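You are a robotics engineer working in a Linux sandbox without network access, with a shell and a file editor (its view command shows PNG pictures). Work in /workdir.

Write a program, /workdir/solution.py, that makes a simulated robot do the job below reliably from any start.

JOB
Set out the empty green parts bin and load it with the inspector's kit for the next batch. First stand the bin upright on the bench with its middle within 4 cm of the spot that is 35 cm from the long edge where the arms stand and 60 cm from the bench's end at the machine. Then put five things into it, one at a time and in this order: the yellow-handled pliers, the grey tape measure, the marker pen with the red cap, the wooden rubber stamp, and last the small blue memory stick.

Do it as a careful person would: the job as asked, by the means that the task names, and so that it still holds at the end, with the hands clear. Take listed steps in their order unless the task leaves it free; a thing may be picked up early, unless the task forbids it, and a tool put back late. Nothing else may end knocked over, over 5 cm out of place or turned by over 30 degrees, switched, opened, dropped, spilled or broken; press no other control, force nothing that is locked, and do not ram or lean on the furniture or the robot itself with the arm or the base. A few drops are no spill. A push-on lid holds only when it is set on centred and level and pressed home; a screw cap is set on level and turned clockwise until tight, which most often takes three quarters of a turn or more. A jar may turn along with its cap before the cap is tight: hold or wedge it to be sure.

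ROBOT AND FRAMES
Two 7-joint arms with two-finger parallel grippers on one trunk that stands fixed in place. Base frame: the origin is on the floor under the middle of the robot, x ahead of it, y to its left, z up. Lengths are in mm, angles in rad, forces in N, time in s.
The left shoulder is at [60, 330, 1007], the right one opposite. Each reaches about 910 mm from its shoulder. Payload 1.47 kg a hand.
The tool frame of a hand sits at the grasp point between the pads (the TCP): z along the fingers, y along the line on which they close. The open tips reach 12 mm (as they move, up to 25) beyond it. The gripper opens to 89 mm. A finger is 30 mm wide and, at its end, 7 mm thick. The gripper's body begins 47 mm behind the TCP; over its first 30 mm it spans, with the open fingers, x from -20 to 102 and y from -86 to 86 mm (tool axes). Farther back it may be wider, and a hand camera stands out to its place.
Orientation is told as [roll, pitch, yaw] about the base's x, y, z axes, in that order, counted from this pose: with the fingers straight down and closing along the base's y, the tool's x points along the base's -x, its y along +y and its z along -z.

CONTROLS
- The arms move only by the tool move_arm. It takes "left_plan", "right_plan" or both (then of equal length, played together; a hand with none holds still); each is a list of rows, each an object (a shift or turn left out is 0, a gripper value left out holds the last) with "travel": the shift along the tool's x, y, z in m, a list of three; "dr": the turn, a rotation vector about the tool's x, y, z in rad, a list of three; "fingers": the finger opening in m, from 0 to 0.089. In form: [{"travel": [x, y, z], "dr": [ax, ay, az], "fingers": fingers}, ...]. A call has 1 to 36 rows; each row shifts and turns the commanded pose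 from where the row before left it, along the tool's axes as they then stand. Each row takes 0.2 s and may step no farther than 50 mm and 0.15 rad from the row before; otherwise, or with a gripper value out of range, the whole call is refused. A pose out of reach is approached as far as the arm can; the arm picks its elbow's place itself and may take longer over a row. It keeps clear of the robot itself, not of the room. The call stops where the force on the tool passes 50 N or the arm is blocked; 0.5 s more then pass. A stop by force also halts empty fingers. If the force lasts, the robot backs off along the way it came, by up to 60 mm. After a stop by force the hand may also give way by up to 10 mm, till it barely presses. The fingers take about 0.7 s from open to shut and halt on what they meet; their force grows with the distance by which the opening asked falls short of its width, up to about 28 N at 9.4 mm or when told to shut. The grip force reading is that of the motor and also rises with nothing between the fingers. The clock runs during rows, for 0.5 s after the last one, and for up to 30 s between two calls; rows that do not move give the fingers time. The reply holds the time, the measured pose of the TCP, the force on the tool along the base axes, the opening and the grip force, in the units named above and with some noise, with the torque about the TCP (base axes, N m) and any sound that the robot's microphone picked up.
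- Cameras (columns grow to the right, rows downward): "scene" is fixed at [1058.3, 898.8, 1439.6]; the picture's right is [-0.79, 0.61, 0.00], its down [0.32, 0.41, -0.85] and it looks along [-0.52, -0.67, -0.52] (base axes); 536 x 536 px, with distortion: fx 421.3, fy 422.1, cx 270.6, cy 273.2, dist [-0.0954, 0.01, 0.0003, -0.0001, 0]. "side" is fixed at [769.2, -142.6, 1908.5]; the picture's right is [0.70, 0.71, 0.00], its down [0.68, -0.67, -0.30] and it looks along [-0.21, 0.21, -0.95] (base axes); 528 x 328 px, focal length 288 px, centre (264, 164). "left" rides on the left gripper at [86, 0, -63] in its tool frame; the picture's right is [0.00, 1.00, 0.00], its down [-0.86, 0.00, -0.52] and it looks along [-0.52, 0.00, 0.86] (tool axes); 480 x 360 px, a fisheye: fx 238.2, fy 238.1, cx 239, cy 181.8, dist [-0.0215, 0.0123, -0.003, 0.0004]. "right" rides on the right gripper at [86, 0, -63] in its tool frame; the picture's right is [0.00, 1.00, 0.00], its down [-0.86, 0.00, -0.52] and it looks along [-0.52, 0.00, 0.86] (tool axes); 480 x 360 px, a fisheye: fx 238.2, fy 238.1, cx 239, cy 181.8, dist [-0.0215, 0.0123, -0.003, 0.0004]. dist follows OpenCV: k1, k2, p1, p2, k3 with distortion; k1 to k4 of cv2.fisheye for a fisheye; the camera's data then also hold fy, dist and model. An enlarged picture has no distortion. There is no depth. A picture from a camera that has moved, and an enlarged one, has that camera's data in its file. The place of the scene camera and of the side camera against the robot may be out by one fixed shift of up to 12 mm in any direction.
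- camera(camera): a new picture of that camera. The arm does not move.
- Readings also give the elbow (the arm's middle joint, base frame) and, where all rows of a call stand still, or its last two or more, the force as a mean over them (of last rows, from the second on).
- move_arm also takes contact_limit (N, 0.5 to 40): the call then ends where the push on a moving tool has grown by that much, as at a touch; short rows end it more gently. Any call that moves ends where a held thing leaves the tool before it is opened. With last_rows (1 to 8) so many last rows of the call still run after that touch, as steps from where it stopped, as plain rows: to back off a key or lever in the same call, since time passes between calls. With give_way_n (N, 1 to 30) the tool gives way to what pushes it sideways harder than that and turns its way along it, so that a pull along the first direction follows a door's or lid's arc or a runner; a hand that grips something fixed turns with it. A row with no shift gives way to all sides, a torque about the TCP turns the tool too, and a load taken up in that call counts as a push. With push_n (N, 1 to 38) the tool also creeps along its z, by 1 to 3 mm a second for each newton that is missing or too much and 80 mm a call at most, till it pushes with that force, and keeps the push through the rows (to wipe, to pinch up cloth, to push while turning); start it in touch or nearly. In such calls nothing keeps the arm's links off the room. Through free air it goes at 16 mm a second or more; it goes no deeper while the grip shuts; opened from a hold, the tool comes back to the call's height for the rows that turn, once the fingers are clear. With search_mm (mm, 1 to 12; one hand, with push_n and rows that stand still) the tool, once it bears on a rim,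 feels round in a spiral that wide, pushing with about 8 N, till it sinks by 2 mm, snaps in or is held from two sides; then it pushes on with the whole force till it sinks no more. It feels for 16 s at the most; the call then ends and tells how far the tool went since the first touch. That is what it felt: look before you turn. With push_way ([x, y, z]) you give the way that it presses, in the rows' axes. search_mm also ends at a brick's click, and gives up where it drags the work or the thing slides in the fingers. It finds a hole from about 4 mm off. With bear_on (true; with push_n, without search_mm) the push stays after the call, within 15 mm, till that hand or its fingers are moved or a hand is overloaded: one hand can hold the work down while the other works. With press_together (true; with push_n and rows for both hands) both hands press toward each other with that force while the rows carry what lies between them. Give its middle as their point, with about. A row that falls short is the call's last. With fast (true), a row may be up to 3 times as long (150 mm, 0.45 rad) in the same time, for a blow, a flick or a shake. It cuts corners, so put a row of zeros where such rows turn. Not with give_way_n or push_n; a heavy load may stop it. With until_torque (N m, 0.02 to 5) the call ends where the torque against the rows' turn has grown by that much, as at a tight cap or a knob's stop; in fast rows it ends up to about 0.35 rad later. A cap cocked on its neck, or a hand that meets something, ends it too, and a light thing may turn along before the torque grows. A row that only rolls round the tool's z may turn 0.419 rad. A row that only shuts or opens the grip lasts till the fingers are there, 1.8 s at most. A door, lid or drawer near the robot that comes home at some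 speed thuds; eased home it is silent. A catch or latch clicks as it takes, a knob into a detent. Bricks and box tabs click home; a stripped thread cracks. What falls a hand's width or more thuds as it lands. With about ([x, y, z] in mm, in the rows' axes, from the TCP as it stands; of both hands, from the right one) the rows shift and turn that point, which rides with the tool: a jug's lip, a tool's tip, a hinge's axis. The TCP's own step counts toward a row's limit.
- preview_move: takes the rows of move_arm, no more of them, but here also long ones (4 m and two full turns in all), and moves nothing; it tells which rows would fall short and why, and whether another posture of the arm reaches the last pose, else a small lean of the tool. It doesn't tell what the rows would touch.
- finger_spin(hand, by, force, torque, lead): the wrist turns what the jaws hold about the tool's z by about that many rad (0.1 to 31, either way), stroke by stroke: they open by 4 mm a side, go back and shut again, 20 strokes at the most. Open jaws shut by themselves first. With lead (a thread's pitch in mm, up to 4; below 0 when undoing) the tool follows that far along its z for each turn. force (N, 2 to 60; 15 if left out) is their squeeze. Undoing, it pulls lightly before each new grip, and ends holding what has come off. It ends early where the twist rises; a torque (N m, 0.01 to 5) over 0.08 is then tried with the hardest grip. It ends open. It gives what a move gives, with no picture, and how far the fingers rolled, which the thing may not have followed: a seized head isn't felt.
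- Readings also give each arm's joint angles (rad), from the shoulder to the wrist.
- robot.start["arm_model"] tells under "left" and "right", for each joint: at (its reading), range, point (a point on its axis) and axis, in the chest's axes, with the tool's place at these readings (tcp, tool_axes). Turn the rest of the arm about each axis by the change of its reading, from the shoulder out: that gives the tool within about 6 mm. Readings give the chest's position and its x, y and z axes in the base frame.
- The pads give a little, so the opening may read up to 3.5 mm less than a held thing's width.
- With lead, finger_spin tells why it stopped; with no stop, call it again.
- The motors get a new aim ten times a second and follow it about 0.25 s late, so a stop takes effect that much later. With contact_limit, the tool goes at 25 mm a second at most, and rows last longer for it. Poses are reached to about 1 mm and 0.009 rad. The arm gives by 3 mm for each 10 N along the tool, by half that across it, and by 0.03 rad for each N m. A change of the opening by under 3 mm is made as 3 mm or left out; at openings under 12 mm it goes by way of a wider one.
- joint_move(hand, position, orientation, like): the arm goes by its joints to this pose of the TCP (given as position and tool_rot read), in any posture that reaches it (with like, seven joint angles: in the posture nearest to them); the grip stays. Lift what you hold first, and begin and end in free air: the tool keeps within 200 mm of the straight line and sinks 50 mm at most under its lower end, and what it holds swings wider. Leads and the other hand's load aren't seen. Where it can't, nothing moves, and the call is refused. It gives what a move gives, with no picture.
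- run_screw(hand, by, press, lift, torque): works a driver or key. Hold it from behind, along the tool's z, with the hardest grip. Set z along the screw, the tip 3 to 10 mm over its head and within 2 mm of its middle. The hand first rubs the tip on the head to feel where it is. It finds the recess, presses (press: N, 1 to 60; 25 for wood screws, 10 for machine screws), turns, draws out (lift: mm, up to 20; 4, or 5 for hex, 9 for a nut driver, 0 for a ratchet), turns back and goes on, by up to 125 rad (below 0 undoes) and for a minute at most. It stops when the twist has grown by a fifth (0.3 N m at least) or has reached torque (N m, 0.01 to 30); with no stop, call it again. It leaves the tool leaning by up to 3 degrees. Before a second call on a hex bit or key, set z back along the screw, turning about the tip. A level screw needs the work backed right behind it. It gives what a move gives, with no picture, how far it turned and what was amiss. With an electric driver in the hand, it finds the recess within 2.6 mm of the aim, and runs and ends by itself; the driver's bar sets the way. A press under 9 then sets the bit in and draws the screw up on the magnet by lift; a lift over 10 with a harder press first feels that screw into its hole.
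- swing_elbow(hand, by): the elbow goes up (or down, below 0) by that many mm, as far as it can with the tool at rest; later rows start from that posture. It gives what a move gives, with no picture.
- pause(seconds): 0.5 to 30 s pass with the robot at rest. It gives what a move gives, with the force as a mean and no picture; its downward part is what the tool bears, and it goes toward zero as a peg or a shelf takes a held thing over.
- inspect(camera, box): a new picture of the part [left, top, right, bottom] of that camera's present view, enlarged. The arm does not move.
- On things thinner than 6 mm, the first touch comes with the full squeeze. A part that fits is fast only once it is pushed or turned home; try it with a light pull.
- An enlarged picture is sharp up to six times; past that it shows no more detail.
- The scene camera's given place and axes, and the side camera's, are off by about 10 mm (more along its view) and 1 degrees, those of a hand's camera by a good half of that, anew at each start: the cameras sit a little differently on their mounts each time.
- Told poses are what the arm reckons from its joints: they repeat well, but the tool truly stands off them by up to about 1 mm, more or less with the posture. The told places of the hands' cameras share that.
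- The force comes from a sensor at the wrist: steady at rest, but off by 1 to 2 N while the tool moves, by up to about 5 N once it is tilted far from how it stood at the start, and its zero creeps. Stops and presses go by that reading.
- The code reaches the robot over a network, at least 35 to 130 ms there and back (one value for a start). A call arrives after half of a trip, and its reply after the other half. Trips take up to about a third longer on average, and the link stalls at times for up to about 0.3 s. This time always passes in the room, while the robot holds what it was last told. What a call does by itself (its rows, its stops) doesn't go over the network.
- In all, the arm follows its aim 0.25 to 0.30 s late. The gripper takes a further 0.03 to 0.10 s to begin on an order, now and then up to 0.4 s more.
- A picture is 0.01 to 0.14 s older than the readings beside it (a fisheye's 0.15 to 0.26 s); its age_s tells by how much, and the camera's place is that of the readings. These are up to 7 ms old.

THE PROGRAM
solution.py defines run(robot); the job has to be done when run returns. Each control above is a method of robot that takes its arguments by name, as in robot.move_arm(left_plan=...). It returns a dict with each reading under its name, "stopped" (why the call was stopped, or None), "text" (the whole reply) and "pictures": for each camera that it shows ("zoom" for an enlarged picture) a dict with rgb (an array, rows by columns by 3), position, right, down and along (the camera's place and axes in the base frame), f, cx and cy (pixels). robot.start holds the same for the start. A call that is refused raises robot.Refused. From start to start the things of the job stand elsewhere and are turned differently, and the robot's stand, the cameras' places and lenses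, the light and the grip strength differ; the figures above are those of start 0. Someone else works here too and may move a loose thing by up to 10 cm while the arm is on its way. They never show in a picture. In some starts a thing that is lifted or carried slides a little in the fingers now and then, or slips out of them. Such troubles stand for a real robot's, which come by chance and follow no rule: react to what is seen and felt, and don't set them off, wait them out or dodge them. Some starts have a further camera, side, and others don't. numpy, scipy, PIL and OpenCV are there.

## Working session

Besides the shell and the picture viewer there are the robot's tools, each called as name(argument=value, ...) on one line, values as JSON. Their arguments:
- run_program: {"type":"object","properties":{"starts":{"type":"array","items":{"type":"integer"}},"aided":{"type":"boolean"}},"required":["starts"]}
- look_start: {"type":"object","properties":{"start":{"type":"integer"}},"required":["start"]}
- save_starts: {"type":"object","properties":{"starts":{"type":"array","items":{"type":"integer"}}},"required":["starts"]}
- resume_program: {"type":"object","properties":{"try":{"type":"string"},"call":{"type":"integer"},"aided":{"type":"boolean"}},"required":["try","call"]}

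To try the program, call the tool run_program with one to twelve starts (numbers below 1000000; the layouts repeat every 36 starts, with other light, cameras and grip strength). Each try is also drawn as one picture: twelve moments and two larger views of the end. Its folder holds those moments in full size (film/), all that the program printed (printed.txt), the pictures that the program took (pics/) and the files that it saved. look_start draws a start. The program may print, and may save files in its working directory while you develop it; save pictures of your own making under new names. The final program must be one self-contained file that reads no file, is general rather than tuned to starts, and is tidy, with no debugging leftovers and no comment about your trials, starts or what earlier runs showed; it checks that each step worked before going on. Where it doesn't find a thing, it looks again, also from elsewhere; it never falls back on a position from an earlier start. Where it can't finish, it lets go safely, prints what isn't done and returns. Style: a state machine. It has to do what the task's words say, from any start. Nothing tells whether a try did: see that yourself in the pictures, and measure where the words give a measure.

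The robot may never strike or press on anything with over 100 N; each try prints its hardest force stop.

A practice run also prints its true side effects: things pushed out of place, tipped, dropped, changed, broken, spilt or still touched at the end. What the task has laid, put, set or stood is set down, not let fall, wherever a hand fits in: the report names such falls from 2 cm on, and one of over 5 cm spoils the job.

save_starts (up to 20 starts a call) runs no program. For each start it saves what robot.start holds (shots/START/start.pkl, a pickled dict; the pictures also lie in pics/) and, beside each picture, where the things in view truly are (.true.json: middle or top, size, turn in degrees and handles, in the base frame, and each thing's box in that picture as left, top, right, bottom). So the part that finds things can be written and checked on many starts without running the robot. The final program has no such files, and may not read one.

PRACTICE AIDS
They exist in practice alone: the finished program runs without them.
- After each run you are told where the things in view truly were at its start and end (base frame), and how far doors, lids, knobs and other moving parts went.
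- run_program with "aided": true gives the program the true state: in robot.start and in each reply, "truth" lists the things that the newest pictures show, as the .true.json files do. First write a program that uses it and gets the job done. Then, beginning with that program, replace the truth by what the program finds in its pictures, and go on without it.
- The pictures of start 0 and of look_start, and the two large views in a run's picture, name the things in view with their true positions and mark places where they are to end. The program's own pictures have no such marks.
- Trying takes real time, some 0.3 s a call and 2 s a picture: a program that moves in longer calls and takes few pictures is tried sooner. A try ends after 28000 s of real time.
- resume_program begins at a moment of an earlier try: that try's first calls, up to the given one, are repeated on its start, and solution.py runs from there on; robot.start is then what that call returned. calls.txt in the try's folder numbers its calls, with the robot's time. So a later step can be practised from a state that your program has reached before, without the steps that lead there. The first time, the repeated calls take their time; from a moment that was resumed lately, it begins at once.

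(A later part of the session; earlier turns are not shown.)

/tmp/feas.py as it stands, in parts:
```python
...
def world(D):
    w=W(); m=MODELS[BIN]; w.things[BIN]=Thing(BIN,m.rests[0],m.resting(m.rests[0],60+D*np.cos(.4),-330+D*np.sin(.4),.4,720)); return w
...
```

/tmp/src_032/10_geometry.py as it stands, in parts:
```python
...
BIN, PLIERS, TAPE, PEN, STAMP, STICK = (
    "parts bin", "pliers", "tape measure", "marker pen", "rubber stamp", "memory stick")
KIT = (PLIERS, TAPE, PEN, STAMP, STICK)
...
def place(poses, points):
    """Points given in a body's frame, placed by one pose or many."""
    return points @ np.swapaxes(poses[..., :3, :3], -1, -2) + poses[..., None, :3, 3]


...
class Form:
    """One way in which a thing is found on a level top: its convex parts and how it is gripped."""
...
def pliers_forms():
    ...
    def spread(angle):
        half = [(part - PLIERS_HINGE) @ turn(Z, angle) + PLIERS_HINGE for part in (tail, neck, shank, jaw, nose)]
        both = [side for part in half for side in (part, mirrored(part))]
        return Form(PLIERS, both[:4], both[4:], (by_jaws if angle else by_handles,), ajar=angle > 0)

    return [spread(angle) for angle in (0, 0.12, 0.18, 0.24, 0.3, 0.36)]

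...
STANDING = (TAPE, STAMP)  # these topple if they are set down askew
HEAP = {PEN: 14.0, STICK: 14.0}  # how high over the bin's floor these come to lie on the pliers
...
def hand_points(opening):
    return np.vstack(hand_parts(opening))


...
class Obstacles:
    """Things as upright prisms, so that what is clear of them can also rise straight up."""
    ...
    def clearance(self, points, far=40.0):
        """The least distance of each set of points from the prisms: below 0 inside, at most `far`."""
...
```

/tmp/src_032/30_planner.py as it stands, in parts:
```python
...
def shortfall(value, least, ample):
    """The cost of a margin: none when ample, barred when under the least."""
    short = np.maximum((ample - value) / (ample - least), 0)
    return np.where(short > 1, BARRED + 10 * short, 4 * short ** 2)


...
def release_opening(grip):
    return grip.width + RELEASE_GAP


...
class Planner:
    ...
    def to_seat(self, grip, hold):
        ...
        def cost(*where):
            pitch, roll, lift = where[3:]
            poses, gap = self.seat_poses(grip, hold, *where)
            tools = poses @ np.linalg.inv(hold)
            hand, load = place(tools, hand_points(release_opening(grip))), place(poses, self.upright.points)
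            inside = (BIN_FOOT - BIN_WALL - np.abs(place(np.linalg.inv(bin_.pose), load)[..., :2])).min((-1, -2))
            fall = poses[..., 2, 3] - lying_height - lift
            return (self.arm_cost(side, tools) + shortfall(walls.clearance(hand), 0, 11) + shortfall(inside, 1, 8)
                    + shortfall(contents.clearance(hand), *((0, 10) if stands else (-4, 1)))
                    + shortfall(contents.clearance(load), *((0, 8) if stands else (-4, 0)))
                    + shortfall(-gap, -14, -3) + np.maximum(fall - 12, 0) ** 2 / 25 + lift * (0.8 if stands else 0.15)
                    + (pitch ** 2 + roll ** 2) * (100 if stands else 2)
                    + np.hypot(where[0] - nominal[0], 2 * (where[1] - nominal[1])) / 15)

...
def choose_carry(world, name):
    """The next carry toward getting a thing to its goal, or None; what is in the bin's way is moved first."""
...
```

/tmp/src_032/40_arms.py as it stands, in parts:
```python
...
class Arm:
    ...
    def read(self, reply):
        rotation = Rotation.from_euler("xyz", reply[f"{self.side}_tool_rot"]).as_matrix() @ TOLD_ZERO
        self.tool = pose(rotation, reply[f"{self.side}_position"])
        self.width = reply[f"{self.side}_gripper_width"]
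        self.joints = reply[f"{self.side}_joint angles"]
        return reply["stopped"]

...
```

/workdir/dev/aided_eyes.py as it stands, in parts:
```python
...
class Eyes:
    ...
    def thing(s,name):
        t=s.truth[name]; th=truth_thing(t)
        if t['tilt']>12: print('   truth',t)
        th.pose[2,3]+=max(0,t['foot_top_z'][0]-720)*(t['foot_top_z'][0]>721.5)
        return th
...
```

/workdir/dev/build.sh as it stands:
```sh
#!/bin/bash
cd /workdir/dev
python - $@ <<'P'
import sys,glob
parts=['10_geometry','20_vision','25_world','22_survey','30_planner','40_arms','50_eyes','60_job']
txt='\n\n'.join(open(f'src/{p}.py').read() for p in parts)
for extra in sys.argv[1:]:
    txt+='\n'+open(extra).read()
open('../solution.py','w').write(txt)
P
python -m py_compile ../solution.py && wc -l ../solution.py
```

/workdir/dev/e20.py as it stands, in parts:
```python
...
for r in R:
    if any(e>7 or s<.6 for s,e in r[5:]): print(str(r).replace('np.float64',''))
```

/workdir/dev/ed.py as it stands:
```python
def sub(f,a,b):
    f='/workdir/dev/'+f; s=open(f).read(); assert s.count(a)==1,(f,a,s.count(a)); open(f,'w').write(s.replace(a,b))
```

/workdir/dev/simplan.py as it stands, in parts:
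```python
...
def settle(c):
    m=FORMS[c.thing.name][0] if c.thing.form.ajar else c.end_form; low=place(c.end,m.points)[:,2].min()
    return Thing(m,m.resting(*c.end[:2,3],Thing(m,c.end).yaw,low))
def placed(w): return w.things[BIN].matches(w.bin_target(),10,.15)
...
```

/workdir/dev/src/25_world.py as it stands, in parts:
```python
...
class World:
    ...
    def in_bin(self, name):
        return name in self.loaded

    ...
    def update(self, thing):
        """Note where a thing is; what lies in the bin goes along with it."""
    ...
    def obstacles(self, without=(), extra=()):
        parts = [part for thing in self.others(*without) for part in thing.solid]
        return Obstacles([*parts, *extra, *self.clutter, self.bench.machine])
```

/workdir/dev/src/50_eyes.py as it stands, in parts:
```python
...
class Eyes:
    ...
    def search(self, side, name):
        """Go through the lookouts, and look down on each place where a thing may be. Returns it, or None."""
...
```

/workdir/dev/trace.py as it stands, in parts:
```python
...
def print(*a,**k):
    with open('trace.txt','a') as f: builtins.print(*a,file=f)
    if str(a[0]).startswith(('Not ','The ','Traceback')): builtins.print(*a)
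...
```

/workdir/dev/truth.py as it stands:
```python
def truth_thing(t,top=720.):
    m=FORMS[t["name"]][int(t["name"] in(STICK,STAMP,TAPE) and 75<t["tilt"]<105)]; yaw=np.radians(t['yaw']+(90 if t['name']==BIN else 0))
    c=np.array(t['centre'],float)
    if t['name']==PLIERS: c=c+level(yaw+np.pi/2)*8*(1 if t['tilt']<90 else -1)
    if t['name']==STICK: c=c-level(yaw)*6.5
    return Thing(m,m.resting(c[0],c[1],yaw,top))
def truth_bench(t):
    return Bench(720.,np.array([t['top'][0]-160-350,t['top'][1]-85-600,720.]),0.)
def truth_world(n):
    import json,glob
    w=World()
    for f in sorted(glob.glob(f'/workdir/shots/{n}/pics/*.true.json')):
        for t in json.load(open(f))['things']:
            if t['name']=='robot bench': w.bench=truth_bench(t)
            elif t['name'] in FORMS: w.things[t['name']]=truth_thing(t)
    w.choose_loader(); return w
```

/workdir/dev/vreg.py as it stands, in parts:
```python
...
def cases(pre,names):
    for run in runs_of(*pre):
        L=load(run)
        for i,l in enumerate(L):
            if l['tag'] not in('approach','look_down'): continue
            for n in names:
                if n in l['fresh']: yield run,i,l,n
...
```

View /tmp/v.png

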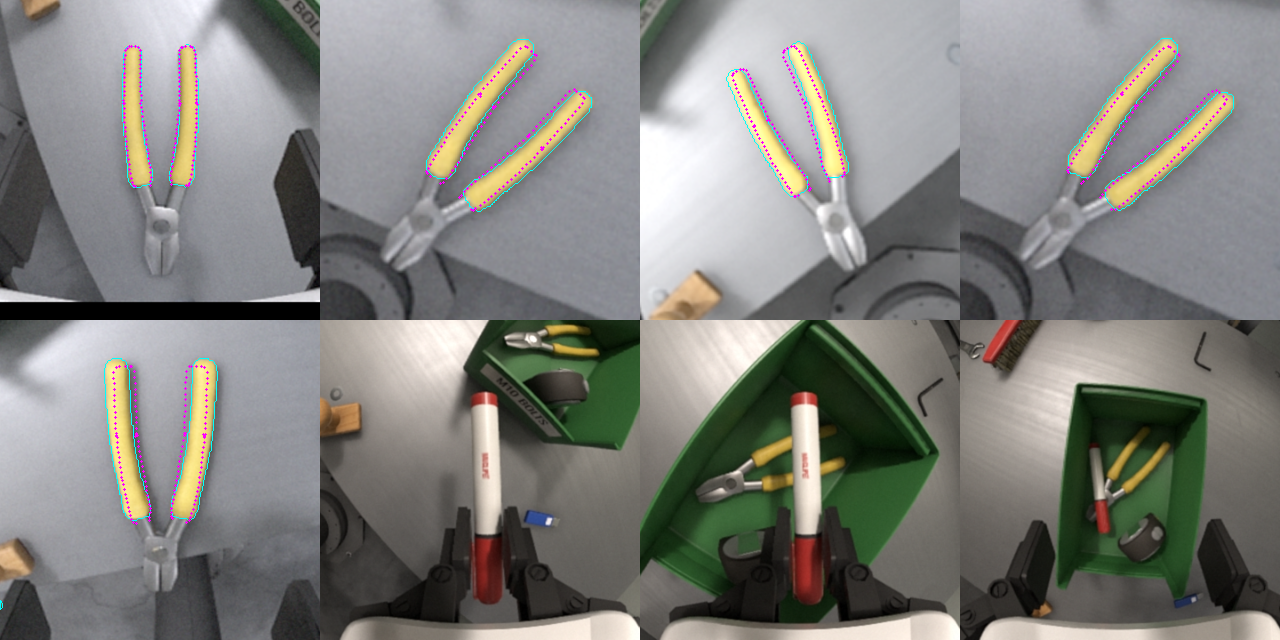

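```bash
cd /workdir; cat > dev/e22.py <<'E'
import glob,re,collections,numpy as np
D=collections.defaultdict(list)
for p in sorted(glob.glob('/workdir/runs/0[23]*/trace.txt')):
    name=None
    for l in open(p):
        m=re.search(r'(APPROACH|CARRY) (\w+) f\d \w+ w\S+ final=(\w+)',l)
        if m: name=(m[2],m[3])
        m=re.search(r'let go at \[(.*)\]',l)
        if m and name:
            z=float(m[1].split()[-1]); D[name].append((z,p.split('/')[-2]))
for k,v in sorted(D.items()):
    z=np.array([a for a,b in v]); print(k,len(z),np.percentile(z,[0,10,50,90,100]),[(a,b) for a,b in v if a>14])
E
python dev/e22.py; grep -n "def to_seat" -A32 dev/src/30_planner.py | head -5; ls dev/*.py | wc -l; sed -n 1,60p dev/simplan.py
```

```text
('bin', 'False') 71 [-0.6 -0.2  0.6  6.8 22.5] [(21.9, '022_start6'), (22.5, '024_start309'), (21.2, '024_start311'), (20.5, '025_start316')]
('bin', 'True') 128 [-1.3  -0.1   0.7   3.85 21.2 ] [(21.0, '024_start306'), (20.7, '025_start317'), (21.2, '029_start428'), (21.0, '030_start439')]
('measure', 'False') 47 [-2.   -0.44  0.4   3.66 23.  ] [(20.7, '024_start309'), (22.7, '025_start313'), (23.0, '029_start433')]
('measure', 'True') 101 [ 0.   0.5  1.3  5.1 24.2] [(24.2, '034_start604')]
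('pen', 'False') 21 [-3.8 -2.5 -0.6  0.5  1.8] []
('pen', 'True') 101 [-3.2 -1.   1.4  4.1 29.8] [(29.8, '034_start606')]
('pliers', 'False') 60 [-4.   -1.83  0.25  2.5   6.2 ] []
('pliers', 'True') 101 [-4.4 -3.4 -1.3  0.5  3. ] []
('stamp', 'False') 11 [-3.7 -3.4 -1.5  0.7  0.9] []
('stamp', 'True') 100 [-2.7  0.6  1.2  2.   6.4] []
('stick', 'False') 56 [-3.1  -1.75  0.2   1.6   3.2 ] []
('stick', 'True') 99 [-9.3  -4.62 -1.5   1.3   3.  ] []
261:    def to_seat(self, grip, hold):
262-        """The best place in the bin for the thing in this hold."""
263-        side, seat, bin_ = self.world.loader, SEATS[self.thing.name], self.world.things[BIN]
264-        walls, contents = Obstacles(banked_walls(bin_)), self.world.obstacles(without=(self.thing.name, BIN))
265-        stands = self.thing.name in STANDING
46
exec(open('/workdir/dev/vload.py').read())
def desc(c):
    if c is None: return 'NONE'
    return f"{c.thing.name.split()[-1][:4]}{'>' if c.final else '~'}{c.side[0]}{c.grip.width:.0f}c{c.cost:.0f}"+('' if c.final else f"@{c.end[0,3]:.0f},{c.end[1,3]:.0f}"+('L' if c.end_form is not FORMS[c.thing.name][0] else ''))
def settle(c):
    m=FORMS[c.thing.name][0] if c.thing.form.ajar else c.end_form; low=place(c.end,m.points)[:,2].min()
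    return Thing(m,m.resting(*c.end[:2,3],Thing(m,c.end).yaw,low))
def placed(w): return w.things[BIN].matches(w.bin_target(),10,.15)
def sim(w,tag):
    t0=time.time(); out=[f'{tag} {w.loader[0]}']; n=Counter()
    while True:
        und=[BIN]*(not placed(w))+[k for k in KIT if not w.in_bin(k)]
        if not und: break
        k=und[0]; n[k]+=1
        if n[k]>10: out.append('LOOP'); break
        c=choose_carry(w,k); out.append(desc(c))
        if c is None: out.append('('+k+')'); break
        w.update(settle(c))
    print(*out,f'{time.time()-t0:.0f}s',flush=True)
if __name__=='__main__':
  for n in map(int,sys.argv[1:]): sim(truth_world(n),n)
```

```bash
cd /workdir/dev; cp -r src /tmp/src_034; cat > e23.py <<'E'
exec(open('/workdir/dev/simplan.py').read().split("if __name__")[0])
def sim2(w,tag):
    out=[f'{tag} {w.loader[0]}']; n=Counter()
    while True:
        und=[BIN]*(not placed(w))+[k for k in KIT if not w.in_bin(k)]
        if not und: break
        k=und[0]; n[k]+=1
        if n[k]>10: out.append('LOOP'); break
        c=choose_carry(w,k)
        if c is None: out.append('('+k+')'); break
        if c.into_bin and k in (PEN,STICK,STAMP):
            st=Obstacles([p for o in STANDING if w.in_bin(o) for p in w.things[o].solid])
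            load=place(c.end,c.thing.form.points); hand=place(c.put,hand_points(release_opening(c.grip)))
            out.append(f"{k.split()[-1]} c{c.cost:.1f} load {st.clearance(load):.1f} hand {st.clearance(hand):.1f} wall {Obstacles(w.things[BIN].solid).clearance(hand):.1f} z{c.end[2,3]-w.bench.top:.0f} |")
        w.update(settle(c))
    print(*out,flush=True)
for n in map(int,sys.argv[1:]): sim2(truth_world(n),n)
E
OMP_NUM_THREADS=1 python e23.py 0 1 2 3 4 5 > /tmp/a.txt & OMP_NUM_THREADS=1 python e23.py 6 7 8 9 10 11 > /tmp/b.txt; wait; cat /tmp/a.txt /tmp/b.txt
```

```text
0 r pen c1.8 load 5.3 hand 18.9 wall 9.6 z27 | stamp c1.0 load 5.3 hand 9.4 wall 10.8 z43 | stick c4.3 load 17.2 hand 0.7 wall 9.0 z33 |
1 r pen c3.3 load 7.1 hand 6.8 wall 10.6 z33 | stamp c1.6 load 4.0 hand 8.2 wall 10.9 z43 | stick c6.2 load 21.0 hand 0.7 wall 9.5 z46 |
2 r pen c2.8 load 6.0 hand 10.3 wall 11.4 z28 | stamp c1.0 load 5.2 hand 9.1 wall 11.0 z42 | stick c5.5 load 18.3 hand 1.1 wall 9.0 z41 |
3 r pen c3.3 load 7.3 hand 8.4 wall 9.5 z32 | stamp c1.6 load 4.0 hand 8.2 wall 10.9 z43 | stick c5.8 load 22.2 hand 1.3 wall 9.3 z44 |
4 r pen c2.7 load 5.3 hand 18.9 wall 9.6 z27 | stamp c1.0 load 5.3 hand 9.4 wall 10.8 z43 | stick c4.2 load 16.3 hand 1.1 wall 9.7 z33 |
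5 r pen c1.8 load 5.3 hand 18.9 wall 9.6 z27 | stamp c1.0 load 5.3 hand 9.4 wall 10.8 z43 | stick c4.2 load 16.3 hand 1.1 wall 9.7 z33 |
6 r pen c1.8 load 5.3 hand 18.9 wall 9.6 z27 | stamp c1.2 load 5.4 hand 9.1 wall 10.8 z43 | stick c4.3 load 17.7 hand 0.2 wall 9.3 z33 |
7 r pen c2.3 load 3.1 hand 19.7 wall 10.6 z29 | stamp c1.1 load 5.3 hand 9.4 wall 10.8 z43 | stick c4.2 load 17.0 hand 1.8 wall 8.6 z31 |
8 r pen c2.8 load 6.0 hand 10.3 wall 11.4 z28 | stamp c1.0 load 5.2 hand 9.1 wall 11.0 z42 | stick c5.5 load 18.3 hand 1.1 wall 9.0 z41 |
9 r pen c9.4 load 3.1 hand 19.7 wall 10.6 z29 | stamp c1.0 load 5.4 hand 9.1 wall 10.8 z43 | stick c4.1 load 17.5 hand 1.2 wall 9.7 z33 |
10 r pen c1.8 load 5.3 hand 18.9 wall 9.6 z27 | stamp c1.0 load 5.4 hand 9.1 wall 10.8 z43 | stick c4.3 load 17.7 hand 0.2 wall 9.3 z33 |
11 r pen c1.8 load 5.3 hand 18.9 wall 9.6 z27 | stamp c1.3 load 5.4 hand 9.1 wall 10.8 z43 | stick c4.3 load 17.7 hand 0.2 wall 9.3 z33 |
```

```bash
cd /workdir/dev; python - <<'E'
from ed import sub
sub('src/30_planner.py',"""        stands = self.thing.name in STANDING
        lying_height""","""        tall_contents = self.world.obstacles(without=(self.thing.name, BIN, PLIERS, *HEAP))
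        stands = self.thing.name in STANDING
        lying_height""")
sub('src/30_planner.py',"""                    + shortfall(contents.clearance(load), *((0, 8) if stands else (-4, 0)))
""","""                    + shortfall(contents.clearance(load), *((0, 8) if stands else (-4, 0)))
                    + (0 if stands else shortfall(tall_contents.clearance(load), -4, 14))
""")
sub('src/10_geometry.py',"""        return Form(PLIERS, both[:4], both[4:], (by_jaws if angle else by_handles,), ajar=angle > 0)

    return [spread(angle) for angle in (0, 0.12, 0.18, 0.24, 0.3, 0.36)]""","""        grip = by_jaws if angle > 0.1 else replace(by_handles, width=by_handles.width + 100 * angle)
        return Form(PLIERS, both[:4], both[4:], (grip,), ajar=angle > 0)

    return [spread(angle) for angle in np.arange(7) * 0.06]""")
E
OMP_NUM_THREADS=1 python e23.py 0 1 2 3 4 5 > /tmp/a.txt & OMP_NUM_THREADS=1 python e23.py 6 7 8 9 10 11 > /tmp/b.txt; wait; cat /tmp/a.txt /tmp/b.txt; cat vreg.py
```

```text
0 r pen c2.6 load 8.9 hand 19.4 wall 9.7 z28 | stamp c1.0 load 5.3 hand 9.4 wall 10.8 z43 | stick c4.3 load 20.1 hand 1.2 wall 8.6 z32 |
1 r pen c3.8 load 8.1 hand 4.2 wall 8.3 z34 | stamp c1.6 load 4.0 hand 8.3 wall 11.0 z43 | stick c5.8 load 16.4 hand 0.0 wall 8.9 z41 |
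2 r pen c3.1 load 11.4 hand 9.0 wall 9.6 z28 | stamp c1.0 load 5.2 hand 9.1 wall 11.0 z42 | stick c5.6 load 20.4 hand 1.7 wall 9.7 z43 |
3 r pen c3.7 load 9.9 hand 8.9 wall 10.9 z32 | stamp c1.6 load 4.0 hand 8.2 wall 10.9 z43 | stick c5.8 load 20.6 hand 0.6 wall 8.6 z43 |
4 r pen c3.6 load 8.9 hand 19.4 wall 9.7 z28 | stamp c1.0 load 5.3 hand 9.4 wall 10.8 z43 | stick c4.3 load 16.9 hand 1.5 wall 9.1 z34 |
5 r pen c2.6 load 8.4 hand 19.4 wall 10.6 z26 | stamp c1.0 load 5.3 hand 9.4 wall 10.8 z43 | stick c4.2 load 16.4 hand 0.7 wall 9.1 z33 |
6 r pen c2.6 load 8.4 hand 19.4 wall 10.6 z26 | stamp c1.2 load 5.4 hand 9.1 wall 10.8 z43 | stick c4.1 load 15.4 hand 0.6 wall 9.4 z32 |
7 r pen c2.8 load 8.4 hand 19.4 wall 10.6 z26 | stamp c1.1 load 5.3 hand 9.4 wall 10.8 z43 | stick c4.3 load 18.0 hand 0.4 wall 9.1 z32 |
8 r pen c3.1 load 11.4 hand 9.0 wall 9.6 z28 | stamp c1.0 load 5.2 hand 9.1 wall 11.0 z42 | stick c5.6 load 20.4 hand 1.7 wall 9.7 z43 |
9 r pen c10.0 load 8.4 hand 19.4 wall 10.6 z26 | stamp c1.0 load 5.4 hand 9.1 wall 10.8 z43 | stick c4.1 load 15.4 hand 0.6 wall 9.4 z32 |
10 r pen c2.6 load 8.9 hand 19.4 wall 9.7 z28 | stamp c1.0 load 5.4 hand 9.1 wall 10.8 z43 | stick c4.3 load 16.9 hand 0.8 wall 9.7 z33 |
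11 r pen c2.6 load 8.9 hand 19.4 wall 9.7 z28 | stamp c1.3 load 5.4 hand 9.1 wall 10.8 z43 | stick c4.3 load 16.9 hand 0.8 wall 9.7 z33 |
# vreg.py 'run prefixes' names 'python statements' : finds things in logged looks without a prior
exec(open('/workdir/dev/vload.py').read())
def cases(pre,names):
    for run in runs_of(*pre):
        L=load(run)
        for i,l in enumerate(L):
            if l['tag'] not in('approach','look_down'): continue
            for n in names:
                if n in l['fresh']: yield run,i,l,n
def truth_of(l,n,w):
    t=l['truth'][n]; th=truth_thing(t,w.bench.top)
    return th.at(raised(th.pose,t['centre'][2]-720+w.bench.top-th.centre[2])) if n in w.loaded else th
def one(a):
    run,i,l,n=a; w,v=replay(l); th=truth_of(l,n,w)
    if np.linalg.norm(th.centre-v.eye)>400 or Sighting(th,v,v.hiding(th,w.others(n) if n not in w.loaded else [w.things[BIN]])).overlap()[1]<.9: return
    if any(np.linalg.norm(truth_thing(l['truth'][o]).centre[:2]-w.things[o].centre[:2])>20 for o in l['fresh'] if o in FORMS and o!=n): return
    if n in w.loaded and any(KIT.index(o)>KIT.index(n) for o in w.loaded): return
    R=sorted([r for r in find(n,[v],w.bench,w.others(n)) if np.linalg.norm(r[1].centre-v.eye)<450],key=lambda r:-r[0])
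    if not R: return run,i,n,n in w.loaded,0,99,0,0
    s,f=R[0]; rival=max([s for s,t in R if np.linalg.norm((t.centre-th.centre)[:2])>30],default=0)
    return run,i,n,n in w.loaded,s,np.linalg.norm((f.centre-th.centre)[:2])-(7 if n==STICK else 0),rival,FORMS[n].index(f.form)
if __name__=='__main__':
    import multiprocessing as mp
    names=[n for n in FORMS if n.split()[-1] in sys.argv[2] or sys.argv[2]=='all']
    C=list(cases(sys.argv[1].split(),names))
    for st in sys.argv[3:] or ['']:
        exec(st)
        with mp.get_context('fork').Pool(2) as p: R=[r for r in p.map(one,C,4) if r]
        print('==',st)
        for n in names:
            for inb in(False,True):
                r=[x for x in R if x[2]==n and x[3]==inb]
                if r: print(f"{n:13s} {'in ' if inb else 'out'} n{len(r)} score",np.percentile([x[4] for x in r],[0,10,50]),'err',np.percentile([x[5] for x in r],[50,90,100]),'rival %.2f'%max(x[6] for x in r),'bad',[(x[0][1:3]+'_'+x[0][9:],x[1],round(float(x[4]),2),round(x[5]),x[7]) for x in r if x[5]>(12 if inb else 6) or x[4]<(.45 if inb else .65)][:8])
```

```bash
cd /workdir/dev; cat > e24.py <<'E'
exec(open('/workdir/dev/vreg.py').read().split("if __name__")[0])
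import multiprocessing as mp
C=[c for c in cases(['029','034'],[PLIERS]) if c[2]['name']==PLIERS]
print(len(C))
with mp.get_context('fork').Pool(2) as p: R=[r for r in p.map(one,C,4) if r]
for inb in (False,True):
    r=[x for x in R if x[3]==inb]
    print(inb,len(r),np.percentile([x[4] for x in r],[0,10,50]),np.percentile([x[5] for x in r],[50,90,100]),Counter(x[7] for x in r))
    print([(x[0],x[1],round(float(x[4]),2),round(x[5]),x[7]) for x in r if x[7] or x[4]<.7])
E
time OMP_NUM_THREADS=1 python e24.py
```

```text
102
False 77 [0.68 0.78 0.85] [ 1.45  3.31 10.71] Counter({0: 64, 1: 11, 4: 2})
[('034_start542', 15, 0.84, 10, 4), ('034_start542', 16, 0.79, 11, 4), ('034_start608', 15, 0.76, 3, 1), ('034_start608', 16, 0.78, 3, 1), ('034_start608', 17, 0.78, 3, 1), ('034_start608', 18, 0.77, 3, 1), ('034_start608', 19, 0.78, 3, 1), ('034_start608', 20, 0.76, 3, 1), ('034_start608', 21, 0.74, 4, 1), ('034_start608', 22, 0.77, 3, 1), ('034_start608', 23, 0.68, 11, 1), ('034_start608', 24, 0.78, 3, 1), ('034_start608', 25, 0.75, 4, 1)]
True 24 [0.85 0.86 0.89] [0.92 1.56 2.4 ] Counter({0: 24})
[]
real	0m46.078s
user	1m24.981s
sys	0m1.082s
```

```bash
cd /workdir/dev; ./build.sh truth.py trace.py; sed -n 112,120p ../runs/034_start608/calls.txt | cut -c1-160
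```

```text
2058 ../solution.py
112 237.8 s move_arm
113 239.0 s move_arm
114 243.6 s move_arm
115 244.3 s move_arm
116 248.9 s move_arm
117 251.3 s move_arm
118 252.7 s move_arm
119 253.7 s pause
120 253.8 s camera
```

resume_program(try="034_start608", call=118, aided=true)

```text
start 608: the program ran to its end; ended at 731 s after 260 calls; force stops 0; side effects: none; picture: runs/035_start608/film.png
truly, at the start (base frame, mm): parts bin middle [806.0, 303.0, 782.0], turned 174.0 degrees; robot bench top [1000.0, 85.0, 720.0], turned -180.0 degrees; pliers middle [570.0, -77.0, 728.0], turned 48.0 degrees; tape measure middle [873.0, -237.0, 753.0], turned -94.0 degrees; marker pen middle [627.0, -333.0, 729.0], turned -146.0 degrees; rubber stamp middle [531.0, 68.0, 759.0], turned -85.0 degrees; memory stick middle [684.0, -197.0, 724.0], turned -14.0 degrees
truly, at the end (base frame, mm): parts bin middle [817.0, -13.0, 782.0], turned -73.0 degrees; robot bench top [1000.0, 85.0, 720.0], turned -180.0 degrees; pliers middle [842.0, 12.0, 732.0], turned 159.0 degrees; tape measure middle [760.0, -58.0, 757.0], turned 155.0 degrees; marker pen middle [872.0, -11.0, 745.0], turned -116.0 degrees; rubber stamp middle [746.0, -8.0, 763.0], turned -23.0 degrees; memory stick middle [817.0, 7.0, 742.0], turned 61.0 degrees
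The pliers slipped out of the fingers.
The tape measure slipped out of the fingers.
The bin stands on its spot, with the kit in it.
```

```bash
cd /workdir; sed 's/np.float64//g; s/array//g' runs/035_start608/trace.txt | cut -c1-170; cd dev; ./build.sh; awk 'length>120' ../solution.py | wc -l
```

```text
   posture left [-0.096, 0.257, -0.002, 1.187, 0.0, 1.702, 0.003] -> [-0.096, 0.257, -0.002, 1.187, 0.0, 1.702, 0.003] [ 587.  382. 1150.]
   posture right [0.976, 0.204, -0.579, 1.894, 0.159, 0.841, -0.112] -> [-0.124, 0.251, 0.026, 1.196, -0.003, 1.695, 0.0] [ 587. -384. 1150.]
[304s #30] survey->CHECK top 719.2 spot [840.9   0.3 719.2] yaw -0.0049 clutter 12 doubted set()
   bin f0 [818. -15. 782.] 17 err(0.9,-2.2,0) tilt0
   pliers f1 [559. -83. 727.] 164 err(1.7,-2.0,-2) tilt1
   measure f0 [ 876. -238.  753.] 96 err(2.5,-1.5,10) tilt1 BAD
   pen f0 [ 626. -335.  728.] -146 err(-0.7,-2.3,-0) tilt0
   stamp f0 [532.  68. 758.] 95 err(0.7,-0.0,-0) tilt0
   stick f0 [ 677. -196.  724.] -12 err(-0.8,-0.4,2) tilt0
   mounts {'left': ([-1. ,  0.9,  0.3,  5.8, -1.6,  4.2]), 'right': ([ 1.4,  1.8,  3. , -6. , -0.1,  3.9])} cpu46
[304s #30] plan->APPROACH pliers f1 left w56.0 final=False cost 0.0 from [559. -83. 727.] to [559. -83. 727.] cpu0
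   see8 pliers f1 0.78 (rival 0.43) [558. -83. 727.] moved 1.3 0.01  err(0.5,-2.2,-2) tilt1
[370s #45] grasp->CHECK width 78.4 off [ -0.6  -0.8 100.8] cpu0
   see9 pliers f0 0.85 (rival 0.60) [556. -83. 727.] moved 1.8 0.02  err(0.8,-0.4,-0) tilt1
[375s #50] plan->APPROACH pliers f0 right w50.0 final=True cost 2.8 from [556. -83. 727.] to [835.  -6. 743.] cpu0
   see10 pliers f0 0.89 (rival 0.58) [556. -84. 727.] moved 0.5 0.00  err(0.7,-0.9,-0) tilt1
[399s #63] grasp->CARRY width 50.0 off [-0.4  0.3  1.3] cpu0
   stop right [557.6 -83.7 770.3] stopped in row 1 (right hand): the held thing left the tool; the commanded pose is now the [0.2, -0.2, 0.3]
   NOT ARRIVED [588. -96. 914.] [558. -84. 770.] [0.321, 0.501, 0.278, 2.135, -1.707, 0.658, 2.325]
The pliers slipped out of the fingers.
[406s #67] transport->CHECK width 0.0 off [-277.4  -68.4  108.9] cpu0
   see11 pliers f0 0.87 (rival 0.59) [556. -85. 727.] moved 2.1 0.01  err(2.5,-1.5,0) tilt1
[413s #71] plan->APPROACH pliers f0 right w50.0 final=True cost 2.8 from [556. -85. 727.] to [835.  -6. 743.] cpu0
   see12 pliers f0 0.91 (rival 0.59) [555. -85. 727.] moved 1.5 0.01  err(1.0,-1.2,0) tilt1
[432s #81] grasp->CARRY width 50.0 off [-0.7  0.1  0.6] cpu0
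   let go at [0.3 0.5 4.8] w 48.3
   see15 pliers f0 0.93 (rival 0.61) [839.   4. 730.] moved 10.1 0.09 in err(0.0,-0.3,-0) tilt1
   see15 bin f0 0.96 (rival 0.80) [816. -15. 782.] moved 2.4 0.01  err(-1.4,-2.1,-0) tilt0
[461s #97] plan->APPROACH measure f0 right w71 final=False cost 4.5 from [ 876. -238.  753.] to [ 822. -237.  753.] cpu1
   see16 measure f0 1.00 (rival 0.68) [ 872. -238.  753.] moved 3.3 0.19  err(-0.7,-0.8,-1) tilt1
[469s #101] approach->PLAN  cpu0
[469s #101] plan->APPROACH measure f0 right w71 final=False cost 4.5 from [ 872. -238.  753.] to [ 822. -214.  753.] cpu2
   see17 measure f0 1.01 (rival 0.67) [ 872. -238.  753.] moved 0.4 0.01  err(-0.9,-1.2,0) tilt1
[485s #111] grasp->CARRY width 72.1 off [ 0.1 -0.6  0.4] cpu0
   let go at [0.6 0.3 0.3] w 72.1
   see18 measure f0 0.97 (rival 0.39) [ 824. -215.  753.] moved 1.2 0.00  err(0.7,-1.0,0) tilt1
[503s #122] plan->APPROACH measure f0 right w32 final=True cost 0.8 from [ 824. -215.  753.] to [760. -58. 756.] cpu0
   see19 measure f0 1.00 (rival 0.19) [ 824. -215.  753.] moved 0.4 0.00  err(0.6,-0.6,0) tilt1
[518s #132] grasp->CARRY width 31.8 off [-0.2 -0.1  0.1] cpu0
   stop right [ 722.3 -215.4  844.4] stopped in row 6 (right hand): the held thing left the tool; the commanded pose is now the [0.5, -0.4, -0.1]
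   NOT ARRIVED [624. -67. 884.] [ 722. -215.  844.] [-0.766, 1.03, 1.075, 1.653, -0.6, 0.607, -0.702]
The tape measure slipped out of the fingers.
[527s #136] transport->CHECK width 0.0 off [ -32.6 -159.9  154.5] cpu0
   posture right [-0.559, 0.394, 1.068, 1.197, -0.351, 1.731, 0.218] -> [0.155, 0.253, 0.059, 1.196, -0.017, 1.695, 0.01] [ 580. -224. 1150.]
   see20 measure f0 0.90 (rival 0.18) [ 769. -210.  753.] moved 42.8 3.08  err(0.7,-1.9,-2) tilt1
[537s #143] plan->APPROACH measure f0 right w32 final=True cost 0.8 from [ 769. -210.  753.] to [760. -58. 756.] cpu0
   see21 measure f0 1.00 (rival 0.27) [ 769. -208.  753.] moved 2.1 0.03  err(0.9,0.1,-0) tilt1
[553s #153] grasp->CARRY width 31.8 off [-0.2 -0.8  0. ] cpu0
   let go at [0.2 0.  0.8] w 31.8
   see24 measure f0 0.84 (rival 0.73) [761. -59. 756.] moved 1.1 0.00 in err(0.9,-0.9,0) tilt1
   see24 bin f0 0.99 (rival 0.41) [816. -15. 782.] moved 0.2 0.00  err(-1.2,-2.0,-1) tilt0
[583s #169] plan->APPROACH pen f0 right w17 final=True cost 3.2 from [ 626. -335.  728.] to [836.   7. 746.] cpu0
   see25 pen f0 0.89 (rival 0.70) [ 627. -335.  728.] moved 1.2 0.00  err(0.4,-1.9,0) tilt0
[601s #180] grasp->CARRY width 19.9 off [-0.5 -0.2  0.6] cpu0
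   let go at [0.4 0.2 4.2] w 19.6
   see28 pen f0 0.85 (rival 0.65) [842.   1. 745.] moved 8.3 0.02 in err(1.5,-1.7,-0) tilt40
   see28 bin f0 0.96 (rival 0.80) [816. -14. 782.] moved 0.7 0.00  err(-1.5,-1.4,-1) tilt0
[628s #196] plan->APPROACH stamp f0 right w32 final=True cost 0.6 from [532.  68. 758.] to [746.  -9. 761.] cpu0
   see29 stamp f0 0.99 (rival 0.00) [531.  67. 758.] moved 0.9 0.00  err(0.0,-0.6,-0) tilt0
[645s #207] grasp->CARRY width 31.1 off [ 0.2 -0.4  0.2] cpu0
   let go at [0.2 0.1 1.8] w 31.1
   see32 stamp f0 0.79 (rival 0.48) [746.  -9. 761.] moved 0.7 0.00 in err(0.5,-1.2,-2) tilt0
   see32 bin f0 0.99 (rival 0.00) [815. -15. 782.] moved 0.5 0.00  err(-1.7,-1.8,-0) tilt0
[675s #224] plan->APPROACH stick f0 right w18 final=True cost 7.0 from [ 677. -196.  724.] to [814.  -0. 756.] cpu0
   see33 stick f0 0.95 (rival 0.00) [ 677. -196.  724.] moved 0.5 0.04  err(-0.8,-1.0,-1) tilt0
[691s #235] grasp->CARRY width 17.8 off [-0.8  0.3  0.2] cpu0
   let go at [ 0.1  0.6 -2. ] w 17.8
   see36 stick f0 0.92 (rival 0.00) [814.  -0. 741.] moved 0.7 0.07 in err(0.4,-1.5,1) tilt9
   see36 bin f0 0.97 (rival 0.74) [816. -15. 782.] moved 0.4 0.00  err(-1.3,-1.7,-1) tilt0
   see36 DOUBT pen 0.30 [ 25. -11.   0.] 0.12 err(-29.6,12.6,-13) tilt58 BAD
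[722s #254] plan->CHECK {'marker pen'} cpu0
   see37 pen f0 0.79 (rival 0.54) [874. -13. 745.] moved 35.1 0.22 in err(2.3,-2.0,-1) tilt58
   see37 bin f0 0.96 (rival 0.78) [816. -14. 782.] moved 0.3 0.00  err(-1.4,-1.4,-0) tilt0
[726s #258] plan->FINISH  cpu0
The bin stands on its spot, with the kit in it.
[731s #260] finish->DONE bin [815.6 -14.4 781.7] spot [840.9   0.3 719.2] loaded 5 cpu0
1939 ../solution.py
0
```

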